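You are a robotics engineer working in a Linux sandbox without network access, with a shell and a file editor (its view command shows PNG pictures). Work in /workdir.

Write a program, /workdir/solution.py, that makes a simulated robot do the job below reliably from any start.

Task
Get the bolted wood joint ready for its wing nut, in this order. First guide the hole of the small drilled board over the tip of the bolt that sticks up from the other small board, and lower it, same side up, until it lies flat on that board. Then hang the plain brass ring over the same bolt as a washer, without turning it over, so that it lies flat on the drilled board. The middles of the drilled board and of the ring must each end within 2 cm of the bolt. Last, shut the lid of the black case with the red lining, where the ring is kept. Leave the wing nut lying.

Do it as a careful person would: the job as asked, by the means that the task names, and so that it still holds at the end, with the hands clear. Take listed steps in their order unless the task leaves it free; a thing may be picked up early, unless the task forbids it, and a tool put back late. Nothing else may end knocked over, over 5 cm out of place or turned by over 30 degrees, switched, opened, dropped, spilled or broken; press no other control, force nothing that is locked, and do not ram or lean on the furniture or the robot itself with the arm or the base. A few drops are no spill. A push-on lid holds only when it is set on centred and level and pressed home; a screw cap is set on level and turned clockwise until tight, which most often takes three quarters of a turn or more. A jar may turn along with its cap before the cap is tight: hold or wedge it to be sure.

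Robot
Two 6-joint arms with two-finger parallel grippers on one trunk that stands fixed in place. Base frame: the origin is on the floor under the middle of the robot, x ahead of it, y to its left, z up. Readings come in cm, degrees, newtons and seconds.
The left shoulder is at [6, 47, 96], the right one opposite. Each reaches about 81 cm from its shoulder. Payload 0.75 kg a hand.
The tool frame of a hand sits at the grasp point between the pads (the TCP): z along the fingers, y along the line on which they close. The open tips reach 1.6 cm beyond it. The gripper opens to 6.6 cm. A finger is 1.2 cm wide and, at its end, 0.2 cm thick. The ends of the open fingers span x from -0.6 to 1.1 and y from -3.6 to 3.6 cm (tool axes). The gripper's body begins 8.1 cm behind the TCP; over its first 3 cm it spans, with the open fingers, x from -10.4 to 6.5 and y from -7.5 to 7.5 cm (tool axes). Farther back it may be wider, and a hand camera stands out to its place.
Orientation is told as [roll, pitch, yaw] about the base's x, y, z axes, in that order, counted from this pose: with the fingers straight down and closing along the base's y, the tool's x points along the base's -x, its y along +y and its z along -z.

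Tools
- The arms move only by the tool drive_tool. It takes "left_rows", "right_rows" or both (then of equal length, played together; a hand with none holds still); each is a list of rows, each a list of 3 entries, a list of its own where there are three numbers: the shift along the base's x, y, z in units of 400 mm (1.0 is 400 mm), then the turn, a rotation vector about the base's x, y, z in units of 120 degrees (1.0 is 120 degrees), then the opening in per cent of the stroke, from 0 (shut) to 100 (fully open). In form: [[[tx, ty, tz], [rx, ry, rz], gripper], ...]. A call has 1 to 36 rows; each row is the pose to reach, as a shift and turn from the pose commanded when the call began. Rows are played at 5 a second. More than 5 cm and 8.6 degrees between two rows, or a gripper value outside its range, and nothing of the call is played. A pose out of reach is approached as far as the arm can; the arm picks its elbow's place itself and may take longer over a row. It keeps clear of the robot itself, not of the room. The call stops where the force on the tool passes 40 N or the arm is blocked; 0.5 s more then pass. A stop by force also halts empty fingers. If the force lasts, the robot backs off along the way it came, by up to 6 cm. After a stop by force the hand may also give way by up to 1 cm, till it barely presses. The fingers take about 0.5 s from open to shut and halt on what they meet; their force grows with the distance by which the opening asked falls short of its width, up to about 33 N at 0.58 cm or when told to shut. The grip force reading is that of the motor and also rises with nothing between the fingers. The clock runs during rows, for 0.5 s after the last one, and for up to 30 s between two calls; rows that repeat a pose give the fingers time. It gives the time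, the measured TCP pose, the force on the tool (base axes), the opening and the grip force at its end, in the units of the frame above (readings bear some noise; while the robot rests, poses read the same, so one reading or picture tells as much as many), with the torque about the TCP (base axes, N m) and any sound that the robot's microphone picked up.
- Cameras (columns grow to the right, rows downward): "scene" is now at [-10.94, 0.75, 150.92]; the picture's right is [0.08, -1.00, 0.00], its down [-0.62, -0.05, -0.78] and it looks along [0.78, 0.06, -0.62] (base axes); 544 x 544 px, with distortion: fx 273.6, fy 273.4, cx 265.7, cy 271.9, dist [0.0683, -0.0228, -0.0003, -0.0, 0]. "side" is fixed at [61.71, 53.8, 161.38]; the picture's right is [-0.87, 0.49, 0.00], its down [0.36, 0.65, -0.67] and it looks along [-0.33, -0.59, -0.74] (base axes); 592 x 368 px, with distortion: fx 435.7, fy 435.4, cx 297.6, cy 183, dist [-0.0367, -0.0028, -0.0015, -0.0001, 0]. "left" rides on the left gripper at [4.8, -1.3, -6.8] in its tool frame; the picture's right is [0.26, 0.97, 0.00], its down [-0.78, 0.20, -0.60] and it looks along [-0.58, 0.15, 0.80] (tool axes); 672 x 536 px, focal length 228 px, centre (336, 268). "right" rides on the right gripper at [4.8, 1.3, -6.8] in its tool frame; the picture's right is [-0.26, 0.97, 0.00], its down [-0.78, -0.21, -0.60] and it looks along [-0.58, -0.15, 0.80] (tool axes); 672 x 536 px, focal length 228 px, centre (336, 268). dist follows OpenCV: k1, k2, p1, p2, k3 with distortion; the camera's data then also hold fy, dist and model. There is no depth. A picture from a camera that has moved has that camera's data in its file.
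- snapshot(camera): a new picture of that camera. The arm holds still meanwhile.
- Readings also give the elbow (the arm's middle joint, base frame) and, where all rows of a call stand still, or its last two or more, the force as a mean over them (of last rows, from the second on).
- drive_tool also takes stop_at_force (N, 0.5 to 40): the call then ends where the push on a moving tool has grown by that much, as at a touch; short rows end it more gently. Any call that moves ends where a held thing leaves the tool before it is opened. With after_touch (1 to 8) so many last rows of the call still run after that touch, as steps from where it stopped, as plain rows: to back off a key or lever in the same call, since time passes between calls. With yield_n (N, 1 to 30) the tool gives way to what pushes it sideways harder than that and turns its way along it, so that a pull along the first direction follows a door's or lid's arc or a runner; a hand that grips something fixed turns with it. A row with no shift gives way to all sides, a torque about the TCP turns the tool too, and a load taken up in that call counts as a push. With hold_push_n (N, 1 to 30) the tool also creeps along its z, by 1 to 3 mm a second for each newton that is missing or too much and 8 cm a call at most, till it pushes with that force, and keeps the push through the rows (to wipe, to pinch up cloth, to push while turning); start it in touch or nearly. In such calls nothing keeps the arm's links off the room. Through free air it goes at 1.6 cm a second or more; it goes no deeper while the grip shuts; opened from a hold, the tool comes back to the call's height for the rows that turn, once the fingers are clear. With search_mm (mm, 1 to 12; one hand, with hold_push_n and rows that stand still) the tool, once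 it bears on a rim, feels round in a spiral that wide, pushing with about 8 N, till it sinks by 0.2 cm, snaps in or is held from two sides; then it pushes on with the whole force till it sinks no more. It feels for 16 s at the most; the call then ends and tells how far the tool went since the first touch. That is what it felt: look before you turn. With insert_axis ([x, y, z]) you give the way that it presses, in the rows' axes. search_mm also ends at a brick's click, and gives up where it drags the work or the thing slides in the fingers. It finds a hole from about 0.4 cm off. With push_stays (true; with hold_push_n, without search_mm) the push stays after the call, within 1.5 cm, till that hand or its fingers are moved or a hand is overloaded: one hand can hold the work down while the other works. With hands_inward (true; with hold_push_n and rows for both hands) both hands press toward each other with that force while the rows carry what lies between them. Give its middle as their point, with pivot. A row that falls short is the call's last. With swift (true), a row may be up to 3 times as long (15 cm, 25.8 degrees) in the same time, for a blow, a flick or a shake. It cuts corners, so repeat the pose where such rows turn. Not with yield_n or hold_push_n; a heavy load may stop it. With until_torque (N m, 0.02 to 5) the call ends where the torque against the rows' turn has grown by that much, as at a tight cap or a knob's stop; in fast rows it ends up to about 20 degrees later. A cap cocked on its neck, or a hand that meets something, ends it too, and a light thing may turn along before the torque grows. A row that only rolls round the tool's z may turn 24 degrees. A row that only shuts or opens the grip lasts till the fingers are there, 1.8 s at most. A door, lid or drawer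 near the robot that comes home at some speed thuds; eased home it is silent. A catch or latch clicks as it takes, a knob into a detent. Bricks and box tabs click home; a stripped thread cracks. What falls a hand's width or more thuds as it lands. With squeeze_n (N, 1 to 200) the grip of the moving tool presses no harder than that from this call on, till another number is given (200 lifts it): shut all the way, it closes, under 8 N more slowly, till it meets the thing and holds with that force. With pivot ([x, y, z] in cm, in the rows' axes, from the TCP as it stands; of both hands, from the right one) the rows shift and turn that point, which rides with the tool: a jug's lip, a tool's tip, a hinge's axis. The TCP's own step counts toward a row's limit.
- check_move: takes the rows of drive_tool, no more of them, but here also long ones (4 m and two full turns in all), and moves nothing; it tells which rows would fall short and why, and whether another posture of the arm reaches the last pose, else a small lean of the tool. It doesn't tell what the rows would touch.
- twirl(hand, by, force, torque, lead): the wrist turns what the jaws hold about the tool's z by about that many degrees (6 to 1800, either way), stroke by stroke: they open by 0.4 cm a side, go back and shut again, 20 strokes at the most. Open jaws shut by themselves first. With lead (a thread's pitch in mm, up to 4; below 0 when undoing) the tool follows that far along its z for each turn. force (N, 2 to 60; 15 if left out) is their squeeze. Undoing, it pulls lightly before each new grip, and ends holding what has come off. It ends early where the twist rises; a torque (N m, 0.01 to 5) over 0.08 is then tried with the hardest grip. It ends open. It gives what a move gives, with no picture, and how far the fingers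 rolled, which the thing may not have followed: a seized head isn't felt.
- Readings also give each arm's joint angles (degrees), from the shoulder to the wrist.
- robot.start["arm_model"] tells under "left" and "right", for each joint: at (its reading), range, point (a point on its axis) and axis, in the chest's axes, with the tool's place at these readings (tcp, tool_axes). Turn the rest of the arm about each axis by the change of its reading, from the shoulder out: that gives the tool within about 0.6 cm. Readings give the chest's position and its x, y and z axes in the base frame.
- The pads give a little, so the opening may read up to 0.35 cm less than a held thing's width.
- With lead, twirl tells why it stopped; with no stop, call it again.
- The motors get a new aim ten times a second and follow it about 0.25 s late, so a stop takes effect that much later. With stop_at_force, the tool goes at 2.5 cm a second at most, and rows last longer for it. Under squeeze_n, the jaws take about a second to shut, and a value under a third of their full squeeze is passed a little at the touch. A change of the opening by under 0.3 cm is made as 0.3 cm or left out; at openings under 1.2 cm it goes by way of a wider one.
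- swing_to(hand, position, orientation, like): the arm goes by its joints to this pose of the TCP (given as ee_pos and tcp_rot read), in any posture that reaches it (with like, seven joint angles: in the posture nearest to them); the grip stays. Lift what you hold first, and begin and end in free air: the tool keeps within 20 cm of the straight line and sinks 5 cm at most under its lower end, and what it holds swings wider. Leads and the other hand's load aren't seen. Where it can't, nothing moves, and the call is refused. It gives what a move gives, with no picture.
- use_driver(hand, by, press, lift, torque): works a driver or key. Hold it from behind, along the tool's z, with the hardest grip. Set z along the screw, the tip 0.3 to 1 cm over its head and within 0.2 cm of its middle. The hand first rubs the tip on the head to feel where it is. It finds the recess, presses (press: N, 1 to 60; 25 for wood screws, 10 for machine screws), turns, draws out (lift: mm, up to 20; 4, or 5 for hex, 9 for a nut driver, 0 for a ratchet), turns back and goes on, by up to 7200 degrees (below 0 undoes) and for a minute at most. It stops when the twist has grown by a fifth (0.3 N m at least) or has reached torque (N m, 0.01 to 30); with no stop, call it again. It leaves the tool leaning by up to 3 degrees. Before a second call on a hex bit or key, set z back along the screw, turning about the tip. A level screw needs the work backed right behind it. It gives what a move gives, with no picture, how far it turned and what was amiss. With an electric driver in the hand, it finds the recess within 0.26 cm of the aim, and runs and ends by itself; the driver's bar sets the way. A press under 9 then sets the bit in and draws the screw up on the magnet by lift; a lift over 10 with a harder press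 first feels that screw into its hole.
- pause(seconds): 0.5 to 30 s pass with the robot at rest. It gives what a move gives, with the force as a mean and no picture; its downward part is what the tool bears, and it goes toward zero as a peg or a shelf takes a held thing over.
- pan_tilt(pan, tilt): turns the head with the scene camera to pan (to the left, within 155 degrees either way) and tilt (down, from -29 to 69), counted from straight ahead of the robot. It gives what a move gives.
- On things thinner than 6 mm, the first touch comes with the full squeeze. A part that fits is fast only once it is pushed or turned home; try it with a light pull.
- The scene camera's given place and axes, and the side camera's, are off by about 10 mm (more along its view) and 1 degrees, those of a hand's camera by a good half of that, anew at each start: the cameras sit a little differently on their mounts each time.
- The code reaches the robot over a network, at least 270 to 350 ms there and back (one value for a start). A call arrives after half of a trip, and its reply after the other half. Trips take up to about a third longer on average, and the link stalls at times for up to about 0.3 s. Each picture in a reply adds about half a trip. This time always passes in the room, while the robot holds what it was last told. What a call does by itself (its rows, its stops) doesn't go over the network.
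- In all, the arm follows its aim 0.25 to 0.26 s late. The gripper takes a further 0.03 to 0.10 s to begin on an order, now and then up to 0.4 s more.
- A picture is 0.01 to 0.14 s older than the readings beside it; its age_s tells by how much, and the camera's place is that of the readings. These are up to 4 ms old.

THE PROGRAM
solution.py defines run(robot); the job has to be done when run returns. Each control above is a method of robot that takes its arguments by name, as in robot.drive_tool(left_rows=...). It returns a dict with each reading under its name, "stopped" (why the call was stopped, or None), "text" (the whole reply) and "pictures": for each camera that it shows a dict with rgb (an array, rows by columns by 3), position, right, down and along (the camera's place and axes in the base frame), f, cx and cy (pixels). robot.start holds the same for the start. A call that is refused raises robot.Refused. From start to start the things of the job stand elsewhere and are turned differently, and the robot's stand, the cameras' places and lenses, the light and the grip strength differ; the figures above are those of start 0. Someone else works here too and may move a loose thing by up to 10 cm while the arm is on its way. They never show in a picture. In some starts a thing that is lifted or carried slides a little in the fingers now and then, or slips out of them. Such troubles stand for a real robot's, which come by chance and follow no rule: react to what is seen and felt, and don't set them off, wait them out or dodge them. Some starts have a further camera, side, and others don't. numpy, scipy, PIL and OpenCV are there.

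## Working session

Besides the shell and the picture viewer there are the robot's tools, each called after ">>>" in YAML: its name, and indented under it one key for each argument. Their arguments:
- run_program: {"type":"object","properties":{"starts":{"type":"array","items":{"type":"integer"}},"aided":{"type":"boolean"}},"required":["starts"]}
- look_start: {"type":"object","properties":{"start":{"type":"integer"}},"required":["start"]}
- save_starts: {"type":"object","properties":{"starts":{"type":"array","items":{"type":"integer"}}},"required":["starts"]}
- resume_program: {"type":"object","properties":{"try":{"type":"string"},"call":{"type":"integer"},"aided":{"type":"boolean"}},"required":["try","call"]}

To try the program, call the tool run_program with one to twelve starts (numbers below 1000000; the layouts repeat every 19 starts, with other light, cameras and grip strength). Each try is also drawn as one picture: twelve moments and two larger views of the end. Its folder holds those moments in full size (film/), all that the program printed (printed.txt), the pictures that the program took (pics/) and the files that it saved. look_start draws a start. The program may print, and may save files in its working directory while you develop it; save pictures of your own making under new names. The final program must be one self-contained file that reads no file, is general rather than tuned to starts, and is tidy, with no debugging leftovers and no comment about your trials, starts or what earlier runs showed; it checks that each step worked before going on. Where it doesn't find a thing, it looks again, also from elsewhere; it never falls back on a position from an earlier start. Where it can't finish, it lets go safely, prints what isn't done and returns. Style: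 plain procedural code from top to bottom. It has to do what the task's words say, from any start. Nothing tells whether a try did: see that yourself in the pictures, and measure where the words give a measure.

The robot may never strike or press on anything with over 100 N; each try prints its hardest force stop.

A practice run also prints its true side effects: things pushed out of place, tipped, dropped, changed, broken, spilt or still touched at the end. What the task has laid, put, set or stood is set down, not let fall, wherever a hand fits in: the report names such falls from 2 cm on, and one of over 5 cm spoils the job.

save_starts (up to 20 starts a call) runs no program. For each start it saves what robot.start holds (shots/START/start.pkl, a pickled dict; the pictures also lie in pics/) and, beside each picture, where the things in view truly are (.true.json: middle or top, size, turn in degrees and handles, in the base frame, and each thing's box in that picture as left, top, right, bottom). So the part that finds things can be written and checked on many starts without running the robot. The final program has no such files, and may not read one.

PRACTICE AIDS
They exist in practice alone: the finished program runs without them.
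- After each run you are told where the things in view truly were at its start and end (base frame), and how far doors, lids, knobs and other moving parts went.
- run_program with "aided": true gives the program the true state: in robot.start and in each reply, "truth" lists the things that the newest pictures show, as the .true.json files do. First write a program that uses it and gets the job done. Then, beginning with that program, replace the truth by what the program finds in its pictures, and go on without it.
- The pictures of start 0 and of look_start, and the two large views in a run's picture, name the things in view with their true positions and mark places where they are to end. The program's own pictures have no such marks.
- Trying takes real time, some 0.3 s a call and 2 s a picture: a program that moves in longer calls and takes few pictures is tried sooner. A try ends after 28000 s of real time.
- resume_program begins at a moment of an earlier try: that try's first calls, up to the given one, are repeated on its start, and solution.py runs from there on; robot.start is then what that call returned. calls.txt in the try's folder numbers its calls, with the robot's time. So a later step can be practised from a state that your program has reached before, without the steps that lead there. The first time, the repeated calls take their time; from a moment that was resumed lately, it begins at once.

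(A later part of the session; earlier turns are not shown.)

```bash
cd /workdir && ls runs/048_start144 runs/048_start144/pics | head -100; cat runs/048_start144/printed.txt; sed -n 1,420p solution.py
```

```text
runs/048_start144:
calls.txt
film
film.png
pics
printed.txt
solution.py

runs/048_start144/pics:
000_left.json
000_left.png
000_right.json
000_right.png
000_scene.json
000_scene.png
000_side.json
000_side.png
003_right.json
003_right.png
008_left.json
008_left.png
010_left.json
010_left.png
014_left.json
014_left.png
017_left.json
017_left.png
021_left.json
021_left.png
023_left.json
023_left.png
028_left.json
028_left.png
031_left.json
031_left.png
033_left.json
033_left.png
035_left.json
035_left.png
038_left.json
038_left.png
043_left.json
043_left.png
047_left.json
047_left.png
049_left.json
049_left.png
051_left.json
051_left.png
054_left.json
054_left.png
057_left.json
057_left.png
060_left.json
060_left.png
063_left.json
063_left.png
066_left.json
066_left.png
068_left.json
068_left.png
070_left.json
070_left.png
073_left.json
073_left.png
075_left.json
075_left.png
077_left.json
077_left.png
082_left.json
082_left.png
084_left.json
084_left.png
090_left.json
090_left.png
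092_left.json
092_left.png
094_left.json
094_left.png
099_left.json
099_left.png
101_left.json
101_left.png
106_left.json
106_left.png
108_left.json
108_left.png
112_left.json
112_left.png
114_left.json
114_left.png
119_left.json
119_left.png
121_left.json
121_left.png
126_left.json
126_left.png
128_left.json
128_left.png
130_left.json
"""Readies a bolted wood joint for its wing nut.

The left hand puts the drilled board over the bolt and lays the brass ring on it, steered by its own camera.
The right hand then lets the case's lid down and presses it home. Lengths are in cm, angles in degrees.
"""

from types import SimpleNamespace

import cv2
import numpy as np
from scipy.ndimage import gaussian_filter1d
from scipy.optimize import least_squares
from scipy.spatial.transform import Rotation
from scipy.special import expit

UP = np.array([0.0, 0.0, 1.0])
FINGERS_DOWN = np.diag([-1.0, 1.0, -1.0])
JOINTS = [0, 1, 3, 4, 5, 6]
ARM_LENGTH, HAND_LENGTH, STROKE = 57.0, 20.0, 6.6   # shoulder to wrist with the elbow still bent, wrist to grasp point, opening
LONGEST_ROW = 4.5
PLAY = np.array([0.11, 1.2, 0.27, 0.06, 0.06, 0.06])   # degrees by which friction holds each joint back


class Trouble(Exception):
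    """A step cannot be finished."""


# ---------------------------------------------------------------- geometry

def turn(vector):
    return Rotation.from_rotvec(vector, degrees=True).as_matrix()


def turn_between(start, end):
    return Rotation.from_matrix(end @ start.T).as_rotvec(degrees=True)


def level(heading):
    return np.array([np.cos(np.radians(heading)), np.sin(np.radians(heading)), 0.0])


def bearing(vector):
    return np.degrees(np.arctan2(vector[1], vector[0]))


def length(vector):
    return np.linalg.norm(vector, axis=-1)


def attitude(heading, lean, spin=0.0):
    """Tool axes with the fingers leaning toward heading; a spin of 180 puts the camera on top."""
    return turn(UP * heading) @ turn([0, -lean, 0]) @ FINGERS_DOWN @ turn(UP * spin)


# ---------------------------------------------------------------- arms

def make_arm(robot, name):
    model = robot.start["arm_model"][name]
    chest, axes = np.array(robot.start["chest position"]), np.array(robot.start["chest axes"])
    arm = SimpleNamespace(
        robot=robot, name=name, grip=100, slack=np.zeros(6), skew=np.eye(3), bench=80.0, held=None, heard="",
        zero=np.array(model["at"])[JOINTS], limits=np.array(model["range"])[JOINTS],
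        points=np.array(model["point"])[JOINTS] @ axes + chest, axes=np.array(model["axis"])[JOINTS] @ axes,
        tcp=np.array(model["tcp"]) @ axes + chest,
        tool=Rotation.from_matrix((np.array(model["tool_axes"]) @ axes).T).as_matrix())
    arm.shoulder = arm.points[1]
    take_readings(arm, robot.start)
    return arm


def forward(arm, q):
    """Tool position, tool axes and Jacobian at the joint angles q."""
    R, shift, axes, points = np.eye(3), np.zeros(3), [], []
    for axis, point, step in zip(arm.axes, arm.points, turn(arm.axes * (q - arm.zero)[:, None])):
        axes.append(R @ axis)
        points.append(R @ point + shift)
        shift = shift + R @ (point - step @ point)
        R = R @ step
    p = R @ arm.tcp + shift
    return p, R @ arm.tool, np.vstack([np.radians(np.cross(axes, p - np.array(points))).T, np.transpose(axes)])


def inverse(arm, p, R, q):
    """Joint angles near q for a tool pose, or None where it is out of reach."""
    for _ in range(40):
        at, axes, jacobian = forward(arm, q)
        error = np.r_[p - at, turn_between(axes, R)]
        if length(error) < 0.002:
            return q if np.all((q > arm.limits[:, 0]) & (q < arm.limits[:, 1])) else None
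        step = np.linalg.solve(jacobian.T @ jacobian + 1e-5 * np.eye(6), jacobian.T @ error)
        q = q + step * min(1.0, 15 / np.abs(step).max())
    return None


def take_readings(arm, reply):
    arm.reply = reply
    arm.p = np.array(reply[arm.name + "_ee_pos"], float)
    read = Rotation.from_euler("xyz", reply[arm.name + "_tcp_rot"], degrees=True).as_matrix() @ FINGERS_DOWN
    q = np.array(reply[arm.name + "_joint angles"], float)[JOINTS]
    finer = inverse(arm, arm.p, read, q)
    arm.q = q if finer is None or np.abs(finer - q).max() > 1 else finer
    arm.R = arm.skew @ read
    arm.opening = reply[arm.name + "_opening"]
    arm.heard += str(reply.get("heard") or "")


def play(arm, commands, **options):
    """Drives through a list of joint commands; tells whether all of them were played."""
    here = arm.q + arm.slack
    for first in range(0, len(commands), 36):
        p0, R0, _ = forward(arm, here)
        rows = []
        for here in commands[first:first + 36]:
            p, R, _ = forward(arm, here)
            rows.append([((p - p0) / 40).tolist(), (turn_between(R0, R) / 120).tolist(), float(arm.grip)])
        take_readings(arm, arm.robot.drive_tool(**{arm.name + "_rows": rows}, **options))
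        if arm.reply["stopped"]:
            arm.slack = np.zeros(6)
            return False
    return True


def line(arm, p, R, step):
    """Joint angles along the straight way to a pose."""
    p0, R0, _ = forward(arm, arm.q)
    swing = turn_between(R0, arm.skew.T @ R)
    count = int(np.ceil(max(length(p - p0) / step, length(swing) / (2.2 * step), 1)))
    path = [arm.q]
    for share in np.arange(1, count + 1) / count:
        path.append(inverse(arm, p0 + share * (p - p0), turn(share * swing) @ R0, path[-1]))
        if path[-1] is None:
            raise Trouble(f"the {arm.name} arm does not reach {np.round(p, 1).tolist()}")
    return path


def go(arm, p, R, step=2.0, rest=0):
    """Moves straight to a pose, leading each joint by its play; tells whether it went unhindered."""
    path = line(arm, np.array(p, float), R, step)
    slack, commands = arm.slack, []
    for before, q in zip(path, path[1:]):
        last, slack = before + slack, np.clip(slack + 12 * (q - before), -PLAY, PLAY)
        if length(forward(arm, q + slack)[0] - forward(arm, last)[0]) > LONGEST_ROW:
            commands.append((last + q + slack) / 2)
        commands.append(q + slack)
    done = play(arm, commands + commands[-1:] * rest)
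    if done:
        arm.slack = slack
    return done


def grip(arm, opening, squeeze=200):
    arm.grip = opening
    play(arm, [arm.q + arm.slack] * 4, squeeze_n=squeeze)


def check_hold(arm):
    if arm.held is not None and arm.opening < 3:
        raise Trouble("the thing slipped out of the fingers")


def travel(arm, p, R, step=2.0):
    """Moves through free air, and once more where the first move ends far off."""
    for _ in range(2):
        unhindered = go(arm, p, R, step, rest=1)
        check_hold(arm)
        if not unhindered:
            raise Trouble(f"the {arm.name} hand was stopped: {arm.reply['stopped']}")
        if length(arm.p - p) < 0.6:
            return


def within_reach(arm, p, R):
    """The point nearest to p, level with it, that the arm reaches with these tool axes."""
    wrist = p - HAND_LENGTH * R[:, 2] - arm.shoulder
    room = np.sqrt(max(ARM_LENGTH ** 2 - wrist[2] ** 2, 0))
    return p - max(length(wrist[:2]) - room, 0) * level(bearing(wrist))


def rise(arm, height, step=1.5):
    if arm.p[2] < height - 0.5:
        travel(arm, within_reach(arm, np.r_[arm.p[:2], height], arm.R), arm.R, step)


def push(arm, shift, rows=4):
    """Shifts the commanded pose, however far the tool lags behind it; tells whether it went unhindered."""
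    steps = [[(shift * k / rows / 40).tolist(), [0, 0, 0], float(arm.grip)] for k in range(1, rows + 1)]
    take_readings(arm, arm.robot.drive_tool(**{arm.name + "_rows": steps}))
    return not arm.reply["stopped"]


# ---------------------------------------------------------------- pictures

BENCH_COLOUR = np.array([145, 90, 44])


def pose(at, axes):
    return SimpleNamespace(at=np.array(at, float), axes=np.array(axes, float))


def relative(thing, frame):
    return pose((thing.at - frame.at) @ frame.axes, frame.axes.T @ thing.axes)


def attached(thing, frame):
    return pose(frame.at + frame.axes @ thing.at, frame.axes @ thing.axes)


def camera_pose(picture):
    axes = np.transpose([picture["right"], picture["down"], picture["along"]])
    return pose(picture["position"], Rotation.from_matrix(axes).as_matrix())


def snapshot(arm):
    return arm.robot.snapshot(camera=arm.name)["pictures"][arm.name]


def white_balance(picture):
    """Gains that give the workbench's wood, the warmest of the bright parts of the picture, its usual colour."""
    shades = np.log(cv2.blur(np.float32(picture["rgb"]), (5, 5)).reshape(-1, 3) + 3)
    shades = shades[shades.sum(1) >= np.median(shades.sum(1))]
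    warmth = shades[:, 0] - shades[:, 2]
    gain = BENCH_COLOUR / np.exp(np.median(shades[warmth >= np.percentile(warmth, 80)], 0))
    return gain if gain[0] > 1.35 else gain / gain[0]   # the brightness stays as it is unless red is weak


def note_camera(arm):
    """Notes the camera's colour cast and where it is said to sit on the hand."""
    picture = snapshot(arm)
    arm.gain = white_balance(picture)
    arm.eye = arm.lens = relative(camera_pose(picture), pose(arm.p, arm.R))


def look(arm):
    return make_view(arm, snapshot(arm))


def hide(view, points):
    """Marks what lies behind the hull of these points as not in view."""
    hull = cv2.convexHull(project(view, points).round().astype(np.int32))
    cv2.fillConvexPoly(view.open, hull, np.nan)
    cv2.polylines(view.open, [hull], True, np.nan, 5)


def make_view(arm, picture):
    """A hand camera's picture with its corrected pose, the hand's pose and the colour maps."""
    given = camera_pose(picture)
    tool = given.axes @ arm.eye.axes.T
    hand = pose(given.at - tool @ arm.eye.at, arm.skew @ tool)
    view = attached(arm.lens, hand)
    view.hand = hand
    view.f, view.centre = picture["f"], np.array([picture["cx"], picture["cy"]]) - 0.5
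    view.rgb = np.float32(np.minimum(picture["rgb"] * arm.gain, 255))
    red, green, blue = np.moveaxis(cv2.GaussianBlur(view.rgb, (0, 0), 1.0) + 3, -1, 0)
    orange = (green > 0.48 * red) & ((green < 0.88 * red) | (red > 235))
    view.wood = (red > 55) & orange & (blue < 0.76 * green) & (blue > 0.3 * green)
    view.lining = (red > 25) & (green < 0.5 * red) & (green > 0.2 * red) & (blue > 0.75 * green)
    gold = np.log(green / red) + 0.5 * np.log(green / blue)
    view.gold = np.clip(gold - (np.median(gold[view.wood]) if view.wood.any() else -0.1), -0.1, 0.4) * (red > 40)
    view.golden = green > 1.35 * blue
    view.yellow = np.maximum(green - blue, 0) + 5
    view.crimson = np.maximum(view.rgb @ np.float32([1, -2, 1]), 0) + 8
    view.pale = np.maximum(view.rgb @ np.float32([-0.42, 1, 0.2]), 0) + 4
    view.steel = blue / (red + 15)
    view.open = np.ones(red.shape, np.float32)
    for side in (-1, 1):
        hide(view, hand.at + finger_corners(side, arm.opening, 7.0) @ hand.axes.T)
    return view


def project(view, points):
    seen = (points - view.at) @ view.axes
    return view.f * seen[..., :2] / np.maximum(seen[..., 2:], 0.1) + view.centre


def on_plane(view, pixels, height):
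    flat = (np.asarray(pixels, float) - view.centre) / view.f
    rays = flat @ view.axes[:, :2].T + view.axes[:, 2]
    return view.at + rays * (height - view.at[2]) / np.minimum(rays[..., 2:], -1e-3)


def sample(image, pixels):
    """Picture values at pixels; not a number outside the picture."""
    grid = pixels.astype(np.float32).reshape(len(pixels), -1, 2)
    values = cv2.remap(np.asarray(image, np.float32), grid, None, cv2.INTER_LINEAR, borderValue=(np.nan,) * 3)
    return values.reshape(pixels.shape[:-1] + image.shape[2:])


def from_above(view, image, middle, heading, size, cell):
    """The picture as a square map of the level plane through middle, its columns running along heading."""
    steps = np.arange(-size / 2, size / 2 + cell / 2, cell)
    places = middle + steps[None, :, None] * level(heading) + steps[:, None, None] * level(heading + 90)
    return sample(image, project(view, places)), places


# ---------------------------------------------------------------- outlines

def straight(start, end, outward, count):
    """An edge as rows of a point, half a step along the edge and the outward direction."""
    start, half = np.array(start, float), (np.array(end, float) - start) / (2 * count)
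    return np.array([[start + (2 * i + 1) * half, half, outward] for i in range(count)])


def circle(radius, height, count):
    out = np.array([level(angle) for angle in np.arange(count) * 360 / count])
    return np.stack([radius * out + height * UP, np.cross(UP, out) * radius * 2 / count, out], 1)


def rectangle(long, wide):
    """The two long edges and the two ends."""
    a, b = long / 2, wide / 2
    return ([straight([0.4 - a, s * b, 0], [a - 0.4, s * b, 0], [0, s, 0], 12) for s in (-1, 1)]
            + [straight([s * a, 0.4 - b, 0], [s * a, b - 0.4, 0], [s, 0, 0], 6) for s in (-1, 1)])


def finger_corners(side, opening, back):
    """Tool coordinates of a fingertip's upper and lower corner and of its two outline edges farther back."""
    upper, lower = np.array([0.76, side * opening / 2, 1.6]), np.array([-0.26, side * opening / 2, 1.6])
    return np.array([upper + back * np.array([0.206, side * 0.435, -1]), upper, lower,
                     lower + back * np.array([-0.335, side * 0.087, -1])])


def find_edges(view, image, inside, outline, reach):
    """Where the image falls off across an outline: pixels, normals, and which of them are found and in view."""
    pixels = project(view, outline[:, 0])
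    along = project(view, outline[:, 0] + outline[:, 1]) - pixels
    across = along[:, ::-1] * [-1, 1] / np.maximum(length(along), 1e-6)[:, None]
    across *= np.sign(np.sum((project(view, outline[:, 0] + 0.1 * outline[:, 2]) - pixels) * across, 1))[:, None]
    offsets = np.arange(-reach - 3.5, reach + 3.6, 0.5)
    lines = pixels[:, None] + offsets[:, None] * across[:, None]
    profile = sample(image, lines[:, :, None] + np.linspace(-1, 1, 7)[:, None] * along[:, None, None]).mean(2)
    fall = np.nan_to_num(-6 * gaussian_filter1d(profile, 1.8, order=1, truncate=3))
    allowed = sample(inside, lines - 2.5 * across[:, None]) > 0.5
    best = (fall * allowed * np.exp(-0.5 * (offsets / reach) ** 2))[:, 7:-7].argmax(1) + 7
    rows = np.arange(len(pixels))
    before, peak, after = (fall[rows, best + k] for k in (-1, 0, 1))
    shift = offsets[best] + 0.25 * np.clip((before - after) / np.minimum(before - 2 * peak + after, -1e-6), -2, 2)
    found = allowed[rows, best] & (peak > 0.07 * np.nan_to_num(profile[rows, best - 4]))
    shown = np.isfinite(profile[:, len(offsets) // 2 - 5:len(offsets) // 2 + 6]).all(1)
    return pixels + shift[:, None] * across, across, found & shown, shown


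def fit(view, guess, parts, give, reaches=(8, 5, 3, 2)):
    """Moves a pose, within give (cm and degrees, in its own axes), till each part's outline lies on edges of its image."""
    def placed(x):
        return attached(pose(x[:3], turn(x[3:])), guess)

    def misfit(x, points, pixels, across):
        thing = placed(x)
        return np.r_[np.sum((project(view, thing.at + points @ thing.axes.T) - pixels) * across, 1), 0.5 * x / give]

    x = np.zeros(6)
    for reach in reaches:
        thing, columns = placed(x), []
        for number, (image, inside, outline) in enumerate(parts):
            world = outline @ thing.axes.T + [thing.at, 0 * UP, 0 * UP]
            columns.append((outline[:, 0], *find_edges(view, image, inside, world, reach), [number] * len(outline)))
        points, pixels, across, found, shown, part = (np.concatenate(column) for column in zip(*columns))
        for _ in range(4):
            error = misfit(x, points, pixels, across)
            slope = np.transpose([misfit(x + step, points, pixels, across) - error for step in 1e-4 * np.eye(6)]) / 1e-4
            weight = np.r_[found / (1 + (error[:-6] / (0.25 * reach)) ** 2), np.ones(6)]
            x = x - np.linalg.solve(slope.T * weight @ slope, slope.T @ (weight * error))
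    thing = placed(x)
    agrees = found & (np.abs(misfit(x, points, pixels, across)[:-6]) < 1.3)
    thing.shown = np.bincount(part, shown) / np.bincount(part)
    thing.match = np.bincount(part, agrees) / np.maximum(np.bincount(part, shown), 1)
    return thing


def find_lens(arm, views):
    """Measures how the camera really sits on the hand from the outlines of the open fingers."""
    view = views[-1]
    red = np.max([cv2.GaussianBlur(each.rgb[..., 0], (0, 0), 0.6) for each in views], 0)
    dark = 280 - red
    edges = []
    for side in (-1, 1):
        a, b, c, d = finger_corners(side, arm.opening, 3.0)
        edges += [straight(a, b, [1, 0, 0.5], 9), straight(b, c, [0, -side, 0], 4), straight(c, d, [0, -side, 0], 9)]
    outline = np.vstack(edges)
    steps = np.arange(-2.4, 2.41, 0.15)
    shifts = np.stack(np.meshgrid(steps, steps, steps[::2]), -1).reshape(-1, 1, 3)
    within, beyond = (sample(dark, project(view, view.hand.at + (shifts + points) @ view.hand.axes.T))
                      for points in (outline[:, 0] - 0.17 * outline[:, 2], outline[:, 0] + 0.17 * outline[:, 2]))
    best = shifts[np.nan_to_num(np.clip(within - beyond, -40, 40)).sum(1).argmax(), 0]
    hand = fit(view, pose(view.hand.at + view.hand.axes @ best, view.hand.axes), [(dark, red < 95, outline)],
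               [1, 1, 1, 0.3, 0.3, 0.3])
    arm.lens = relative(view, hand)


def track_grain(first, second, height):
    """Pixels of the same spots of wood grain in two views."""
    middle = np.r_[on_plane(first, first.centre - [0, 90], height)[:2], height]
    cell, maps, masks = (first.at[2] - height) / first.f, [], []
    for view in (first, second):
        grey = np.log(view.rgb.sum(2) + 10)
        grain = np.dstack([grey - cv2.GaussianBlur(grey, (0, 0), 4), view.wood, view.open])
        flat, places = from_above(view, grain, middle, 0, 400 * cell, cell)
        maps.append(np.clip(128 + 900 * np.nan_to_num(flat[..., 0]), 0, 255).astype(np.uint8))
        masks.append(cv2.erode(np.uint8(flat[..., 1] * flat[..., 2] > 0.5), np.ones((17, 17))))
    spots = cv2.goodFeaturesToTrack(maps[0], 400, 0.01, 8, mask=masks[0] & masks[1], blockSize=9)
    if spots is None:
        return np.zeros((2, 0, 2))
    moved = cv2.calcOpticalFlowPyrLK(maps[0], maps[1], spots, None, winSize=(19, 19), maxLevel=2)[0]
    back = cv2.calcOpticalFlowPyrLK(maps[1], maps[0], moved, None, winSize=(19, 19), maxLevel=2)[0]
    sure = length(back - spots)[:, 0] < 0.4
    return np.array([project(view, places[0, 0] + cell * np.c_[each[sure, 0], np.zeros(sure.sum())])
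                     for view, each in ((first, spots), (second, moved))])


def find_skew(arm, views):
    """Measures how the hand is really turned, and the bench's height, from how the grain shifts between views."""
    pairs = [(a, b, *track_grain(a, b, arm.bench)) for a, b in zip(views, views[1:] + views[:1])]

    def misfit(x):
        errors = [0.2 * x[:4], x[4:] * np.tile([8, 8, 8, 3, 3, 3], len(pairs))]
        for (a, b, here, there), wobble in zip(pairs, x[4:].reshape(-1, 6)):
            a = SimpleNamespace(at=a.at, axes=turn(x[:3]) @ a.axes, f=a.f, centre=a.centre)
            b = SimpleNamespace(at=b.at + wobble[:3], axes=turn(x[:3] + wobble[3:]) @ b.axes, f=b.f, centre=b.centre)
            errors.append((project(b, on_plane(a, here, arm.bench + x[3])) - there).ravel())
        return np.concatenate(errors)
```

```bash
cd /workdir && sed -n 420,800p solution.py
```

```text
        return np.concatenate(errors)

    x = np.zeros(4 + 6 * len(pairs))
    for scale in (6.0, 2.0, 0.7, 0.3):
        x = least_squares(misfit, x, loss="cauchy", f_scale=scale, max_nfev=25).x
    arm.skew, arm.bench = turn(x[:3]) @ arm.skew, arm.bench + x[3]
    arm.R = turn(x[:3]) @ arm.R


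# ---------------------------------------------------------------- the things of the job

DRILLED_LENGTH, BOLTED_LENGTH, BOARD_WIDTH, BOARD_THICKNESS = 14.0, 16.0, 5.0, 1.9
HOLE_RADIUS, BOLT_RADIUS, BOLT_HEIGHT = 0.5, 0.4, 4.3
RING_RADIUS, RING_BORE, RING_THICKNESS = 2.53, 1.75, 0.8
CASE_LENGTH, CASE_WIDTH, CASE_HEIGHT = 19.8, 14.8, 5.0   # measured over the lining
LID_LENGTH, LID_DEPTH, LID_OPEN = 15.4, 2.3, 104.0
LYING, PROPPED = [1.5, 1.5, 1, 0.7, 0.7, 5], [1.5, 1.5, 2, 6, 10, 5]   # how far a first guess of a pose may be off


def board_guesses(view, long, height):
    """The poses at which a pale wooden rectangle stands out best on the level plane at this height."""
    cell = 0.25
    a, b = round(long / 2 / cell), round(BOARD_WIDTH / 2 / cell)
    middle = np.r_[on_plane(view, view.centre - [0, 90], height)[:2], height]
    size = np.clip(2.6 * (view.at[2] - height), 2.5 * long, 64)
    maps = np.dstack([np.log(cv2.GaussianBlur(view.pale, (0, 0), 0.8)), view.wood]) * view.open[..., None]
    found = []
    for heading in range(0, 180, 4):
        flat, places = from_above(view, maps, middle, heading, size, cell)
        score = -1.5 * cv2.blur(np.nan_to_num(1 - flat[..., 1]), (2 * a - 3, 2 * b - 3))
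        for axis, reach, box, weight in ((0, b, (2 * a, 1), 0.3), (1, a, (1, 2 * b), 0.2)):
            for side in (-1, 1):
                within, beyond = np.roll(flat, side, axis), np.roll(flat, -2 * side, axis)
                step = np.nan_to_num(np.clip((within[..., 0] - beyond[..., 0]) / 0.25, -1, 1) * within[..., 1])
                score += weight * np.roll(cv2.blur(step, box), -side * reach, axis)
        peaks = (score == cv2.dilate(score, np.ones((9, 9)))) & (score > 0.3)
        found += [(value, heading, place) for value, place in zip(score[peaks], places[peaks])]
    guesses = []
    for _, heading, place in sorted(found, key=lambda each: -each[0]):
        if all(length(place - other.at) > 1.2 for other in guesses):
            guesses.append(pose(place, turn(UP * heading)))
    return guesses[:5]


def find_mark(view, near, bolt):
    """The spot near a place where a grey bolt of this height, or else a dark hole, stands out most, and by how much."""
    spots = near + np.mgrid[-2.5:2.55:0.1, -2.5:2.55:0.1, 0:1].reshape(3, -1).T
    image = (np.minimum(view.steel, 0.8) if bolt else -np.log(view.rgb[..., 0] + 10)) * view.open

    def mean(points):
        return sample(image, project(view, spots[:, None] + np.vstack(points))).mean(1)

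    if bolt:
        toward = level(bearing(view.at - near))
        aside, shank = np.cross(UP, toward), np.linspace(0, bolt, 7)[:, None] * UP
        flanks = [mean([shank + side * aside, 0.7 * toward, shank[-1] - 0.7 * toward]) for side in (-0.7, 0.7)]
        contrast = mean([shank - 0.2 * aside, shank + 0.2 * aside, 0.25 * toward, shank[-1] - 0.25 * toward]) - np.max(flanks, 0)
    else:
        contrast = mean(circle(0.25, 0, 8)[:, 0]) - mean(circle(0.8, 0, 8)[:, 0])
    contrast = np.nan_to_num(contrast)
    return spots[contrast.argmax()], contrast.max()


def fit_board(view, guess, long, give=LYING, hole=False):
    """Fits the edges of a board's top, and on request its hole."""
    parts = [(view.pale * view.open, view.wood, edge) for edge in rectangle(long, BOARD_WIDTH)]
    if hole:
        dark = (300 - view.rgb[..., 0]) * view.open
        parts.append((dark, dark > 0, circle(HOLE_RADIUS, 0, 12)))
    near = length(guess.at - view.at) < 13
    return fit(view, guess, parts, give, (14, 8, 5, 3, 2) if near else (7, 5, 3, 2))


def slant(thing):
    """The turn that has tilted a thing out of the level."""
    return np.degrees(np.cross(UP, thing.axes[:, 2]))


def agreement(board):
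    return board.match[:4] @ board.shown[:4] / max(board.shown[:4].sum(), 1)


def find_board(view, long, bolt, height, last=None):
    """The board near its last pose, or else anywhere in the view, its top at this height; None if it is not seen."""
    def candidates():
        if last is not None:
            yield pose(last.at, last.axes)
        yield from board_guesses(view, long, height)

    for guess in candidates():
        guess.at, contrast = find_mark(view, guess.at, bolt)
        if contrast < (0.06 if bolt else 1.0):
            continue
        board = fit_board(view, guess, long, hole=not bolt)
        board.axes = turn(UP * bearing(board.axes[:, 0]))
        if not bolt:
            tilted = fit_board(view, pose(board.at, guess.axes), long, PROPPED, hole=True)
            if length(slant(tilted)) > 5 and agreement(tilted) > 0.8:
                board = tilted
        board.bolt, board.mark = bolt, guess.at
        in_view = board.shown[:2].max() > 0.6 and board.shown[2:4].max() > 0.6
        lost = (board.match[:4] < 0.4) & (board.shown[:4] > 0.4)
        whole = lost.sum() <= 1 and not (bolt and lost[2:].any())
        if in_view and whole and agreement(board) > 0.72 and abs(board.at[2] - height) < 1.1:
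            return board
    return None


def grain_of(view, board):
    """A map of the fine grain round the hole of the drilled board's top."""
    spots = np.mgrid[-6.5:6.55:0.1, -2.1:2.15:0.1, 0:1].T[0]
    grey = sample(np.log(view.rgb.sum(2) + 10), project(view, board.at + spots @ board.axes.T))
    grain = cv2.GaussianBlur(grey, (0, 0), 0.7) - cv2.GaussianBlur(grey, (0, 0), 2)
    return np.nan_to_num(np.clip(grain, -0.03, 0.03)) * (length(spots) > 1)


def same_face(firsts, seconds):
    """Whether two sets of maps of grain show the same face, either way round."""
    likeness = max(cv2.matchTemplate(first, second[3:-3, 3:-3][::way, ::way], cv2.TM_CCOEFF_NORMED).max()
                   for first in firsts for second in seconds for way in (1, -1))
    return likeness > 0.5


def find_tip(view, board, gap):
    """How far the bolt's tip, a dark disc seen through the held board, lies aside of the hole; None if it is not seen."""
    local = SimpleNamespace(f=view.f, centre=view.centre, **vars(relative(view, board)))
    pixels = project(view, board.at).round() + np.mgrid[-24:25, -24:25].reshape(2, -1).T
    pixels = pixels[length(on_plane(local, pixels, 0)) < HOLE_RADIUS + 0.1]
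    top, bottom, below = (on_plane(local, pixels, -depth)[:, :2] for depth in (0, BOARD_THICKNESS, BOARD_THICKNESS + gap))
    shade = np.sqrt(np.nan_to_num(sample(view.rgb[..., 0], pixels)) + 1)

    def explain(x):
        hole = expit((HOLE_RADIUS - length(top - x[:2])) / 0.02)
        through = hole * expit((HOLE_RADIUS - length(bottom - x[:2])) / 0.025)
        tip = through * expit((BOLT_RADIUS - length(below - x[:2] - x[2:])) / 0.025)
        regions = np.c_[1 - hole, hole - through, through - tip, tip]
        shades = np.linalg.solve(regions.T @ regions + 0.01 * np.eye(4), regions.T @ shade)
        return (regions @ shades - shade) / shade.mean(), shades, tip.sum()

    def cost(x):
        error, shades, area = explain(x)
        return error @ error if shades[3] < shades[2] and area > 8 else np.inf

    steps = np.arange(-0.9, 0.91, 0.075)
    x = min((np.array([0, 0, a, b]) for a in steps for b in steps), key=cost)
    x = least_squares(lambda x: np.r_[explain(x)[0], 10 * x[:2]], x, x_scale=0.05, max_nfev=20).x
    _, (face, _, wood, tip), area = explain(x)
    return board.axes @ np.r_[x[2:], -gap] * [1, 1, 0] if tip < 0.68 * min(face, wood) and area > 12 else None


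def ring_guess(view, height):
    """The pose at which a golden ring stands out best on the level plane at this height."""
    cell = 0.15
    middle = np.r_[on_plane(view, view.centre - [0, 90], height)[:2], height]
    flat, places = from_above(view, view.gold * view.open, middle, 0, np.clip(2.6 * (view.at[2] - height), 24, 64), cell)
    flat = np.clip(np.nan_to_num(flat), 0, 0.2)
    radius = length(np.mgrid[-25:26, -25:26].T * cell)
    bands = [(radius > low) & (radius < high) for low, high in ((RING_BORE + 0.1, RING_RADIUS - 0.1), (0.9, 1.5), (2.9, 3.5))]
    score = cv2.filter2D(flat, -1, sum(weight * band / band.sum() for weight, band in zip((1, -0.6, -0.6), bands)))
    return pose(places.reshape(-1, 3)[score.argmax()], np.eye(3))


def fit_ring(view, guess, give=(1.5, 1.5, 1, 0.7, 0.7, 0.01)):
    """Fits the ring's outer edge, by its yellow against the lining and by its gold against wood."""
    around = np.nan_to_num(sample(view.wood, project(view, guess.at + circle(RING_RADIUS + 0.7, 0, 24)[:, 0])))
    image = view.yellow if around.mean() < 0.25 else np.clip(view.gold, -0.03, 0.15) + 0.2
    return fit(view, guess, [(image * view.open, view.golden, circle(RING_RADIUS, 0, 42))], give)


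def find_ring(view, heights, last=None):
    """The ring near its last pose, or else anywhere at one of these heights; None if it is not seen."""
    guesses = ([] if last is None else [last]) + [ring_guess(view, height) for height in heights]
    rings = [fit_ring(view, guess) for guess in guesses]
    ring = max(rings, key=lambda each: each.match[0] * (each.shown[0] > 0.6))
    return ring if ring.match[0] > 0.55 and ring.shown[0] > 0.6 else None


def lining_seen(view, height):
    """The middle of the dark red in view, laid on the level plane at this height; None if there is little of it."""
    places = on_plane(view, np.argwhere(cv2.erode(np.uint8(view.lining), np.ones((3, 3))))[:, ::-1], height)
    places = places[length(places - view.at) < 60]
    return np.median(places, 0) if len(places) > 800 else None


def case_guesses(view, height):
    """Poses of the case's rim that share a corner with a patch of lining."""
    mask = cv2.morphologyEx(cv2.medianBlur(np.uint8(view.lining), 3), cv2.MORPH_CLOSE, np.ones((3, 3)))
    guesses = []
    for contour in sorted(cv2.findContours(mask, cv2.RETR_EXTERNAL, cv2.CHAIN_APPROX_SIMPLE)[0], key=cv2.contourArea)[-2:]:
        patch = on_plane(view, cv2.convexHull(contour)[:, 0], height)
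        sides = np.roll(patch, 1, 0) - patch
        for side in sides[np.argsort(-length(sides))[:3]]:
            for axes in (turn(UP * bearing(side)), turn(UP * (bearing(side) + 90))):
                low, high = (patch @ axes).min(0), (patch @ axes).max(0)
                spare = [CASE_LENGTH, CASE_WIDTH, 0] - (high - low)
                for corner in ([1, 1, 0], [1, -1, 0], [-1, 1, 0], [-1, -1, 0]):
                    at = axes @ ((low + high + spare * corner) / 2)
                    known = any(length(at - each.at) < 0.8 and abs(each.axes[:, 0] @ axes[:, 0]) > 0.995 for each in guesses)
                    if -2.5 < spare.min() and spare.max() < 8 and not known:
                        guesses.append(pose(at, axes))
    return guesses


def find_case(view, height, last=None):
    """The rim of the open case near its last pose, or else anywhere in the view; None if it is not seen."""
    crimson = view.crimson * view.open
    outline = np.vstack(rectangle(CASE_LENGTH, CASE_WIDTH))
    for guess in ([] if last is None else [last]) + case_guesses(view, height):
        case = fit(view, guess, [(crimson, crimson > 25, outline)], [1.5, 1.5, 1.5, 3, 3, 5], (10, 6, 3, 2))
        if case.match[0] > 0.9 and case.shown[0] > 0.6:
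            return case
    return None


def stands_open(view, case):
    """Whether the lining shows within the case's rim."""
    spots = np.mgrid[-9:9.1:0.5, -6.5:6.6:0.5, 0:1].reshape(3, -1).T
    return np.nan_to_num(sample(view.lining, project(view, case.at + spots @ case.axes.T))).mean() > 0.15


# ---------------------------------------------------------------- looking round and handling

LEAN = 30.0   # with this lean the hand's camera looks straight down past the fingertips
OVERHEAD = attitude(0, LEAN, 180)
SURVEY = [(38, 14), (44, 16), (42, 20)]
LOOKOUTS = [(31, 16), (38, 14), (30, 6), (44, 16), (32, 26), (38, 4), (46, 26), (46, 6)]
STANDPOINTS = [(10, 5), (30, 7), (0, 8)]   # from where the joint is checked: degrees round it, cm back from it


def set_up(left, scene):
    """Clears the view, turns the left hand's camera to the top, measures how it sits and looks for the boards."""
    travel(scene.right, [22, -30, 116], attitude(0, 0))
    note_camera(scene.right)
    travel(left, [34, 14, 110], attitude(0, 10, 90))
    travel(left, [36, 12, 105], OVERHEAD)
    note_camera(left)
    pictures = []
    for spot in SURVEY:
        travel(left, [*spot, left.bench + 20], OVERHEAD)
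        pictures.append(snapshot(left))
    find_lens(left, [make_view(left, picture) for picture in pictures])
    for _ in range(2):
        find_skew(left, [make_view(left, picture) for picture in pictures])
    for picture in pictures[::-1]:
        view = make_view(left, picture)
        scene.drilled = scene.drilled or see_drilled(left, view)
        scene.bolted = scene.bolted or see_bolted(left, view)


def search(arm, find, name):
    """Looks for a thing from where the hand is, then from each lookout."""
    thing = find(look(arm))
    for spot in LOOKOUTS:
        if thing is not None:
            return thing
        rise(arm, arm.bench + 20)
        travel(arm, [*spot, arm.bench + 20], OVERHEAD)
        thing = find(look(arm))
    if thing is None:
        raise Trouble(f"{name} was not found")
    return thing


def least_heading(arm, p):
    """The heading farthest to the right that the wrist allows at p with the camera on top."""
    return bearing(p - arm.shoulder) + 12


def lean_for(arm, places):
    """The lean with which the arm reaches out to all these places."""
    beyond = max(length((p - arm.shoulder)[:2]) for p in places) - ARM_LENGTH
    return max(LEAN, np.degrees(np.arcsin(np.clip(beyond / HAND_LENGTH, 0, 0.8))))


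def close_in(arm, thing, grasp, follow, heights):
    """Comes down on a thing by stages, looking after each, and starts over where it has been moved."""
    stage, tolerance = 0, 0.2
    for _ in range(20):
        aim = grasp(thing)
        travel(arm, aim.at + heights[stage] * UP, aim.axes, step=2.0 if heights[stage] > 3 else 0.8)
        if arm.p[2] > aim.at[2] + heights[stage] + 0.9:
            raise Trouble("something is in the hand's way")
        before, thing = thing, follow(look(arm), thing)
        if thing is None:
            break
        off = grasp(thing).at + heights[stage] * UP - arm.p
        if length(thing.at - before.at) > 1.5:
            rise(arm, aim.at[2] + heights[0])
            stage = 0
        elif stage < len(heights) - 1:
            stage += length(off[:2]) < 0.4 + 0.3 * heights[stage + 1]
        elif np.abs(off).max() < tolerance:
            return thing
        else:
            tolerance = min(tolerance + 0.05, 0.45)
    raise Trouble("the hand could not close in")


def take(arm, thing, width, squeeze=200):
    """Shuts the fingers on a thing of this width and notes how it sits in the hand."""
    arm.origin = pose(arm.p, arm.R)
    for more in range(6):
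        grip(arm, 0, min(squeeze + more, 200))
        if arm.opening < width + 0.1:
            break
    if abs(arm.opening - width) > 0.4:
        raise Trouble("the grasp missed")
    across = -arm.origin.axes[:, 1]
    ahead = np.cross(across, thing.axes[:, 2])
    ahead /= length(ahead)
    arm.held = relative(pose(thing.at, np.c_[ahead, across, np.cross(ahead, across)]), arm.origin)
    arm.held.at[1] = 0.0


def carry(arm, at, heading, step=2.0):
    """Brings the held thing, level, to a place and heading."""
    R = turn(UP * heading) @ arm.held.axes.T
    travel(arm, at - R @ arm.held.at, R, step)


def sink(arm, at, heading, step):
    """Lets the held thing down toward a place; tells by how much it stays above it."""
    R = turn(UP * heading) @ arm.held.axes.T
    go(arm, at - R @ arm.held.at, R, step, rest=1)
    check_hold(arm)
    return (arm.p + arm.R @ arm.held.at - at)[2]


def set_down(arm, at, heading):
    """Lowers the held thing till it bears lightly at this place, and lets go of it."""
    for allowed in (0.7, 1.3):
        above = sink(arm, at - 0.4 * UP, heading, 0.4) - 0.4
        if above < allowed:
            return release(arm)
    raise Trouble("the thing did not go down")


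def release(arm):
    """Opens the fingers a little, lifts them off the thing and rises clear."""
    grip(arm, min(100, 100 * (arm.opening + 1.6) / STROKE))
    arm.held = None
    rise(arm, arm.p[2] + 2.5, step=0.6)
    arm.grip = 100
    rise(arm, max(arm.p[2] + 1, arm.bench + 14))


def let_go(arm):
    """Sets what the hand holds back where it was taken, opens the fingers and rises clear."""
    try:
        if arm.held is not None and arm.opening > 3:
            height = max(arm.bench + 10, arm.origin.at[2] + 3)
            rise(arm, height, step=1.0)
            travel(arm, np.r_[arm.origin.at[:2], height], arm.origin.axes)
            go(arm, arm.origin.at, arm.origin.axes, step=0.8, rest=1)
    finally:
        release(arm)


def works(action, arm, *arguments):
    """Tells whether an action ends without trouble."""
    try:
        action(arm, *arguments)
    except (Trouble, arm.robot.Refused, ValueError, cv2.error) as trouble:
        print(f"{action.__name__}: {trouble}")
        return False
    return True


def achieve(step, check, arm, scene):
    """Does a step till its check passes; after trouble it lets go and begins again, a few times."""
    for _ in range(8):
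        if not works(step, arm, scene):
            works(let_go, arm)
        if works(check, arm, scene):
            return True
    return False


# ---------------------------------------------------------------- the drilled board

def see_drilled(arm, view, last=None):
```

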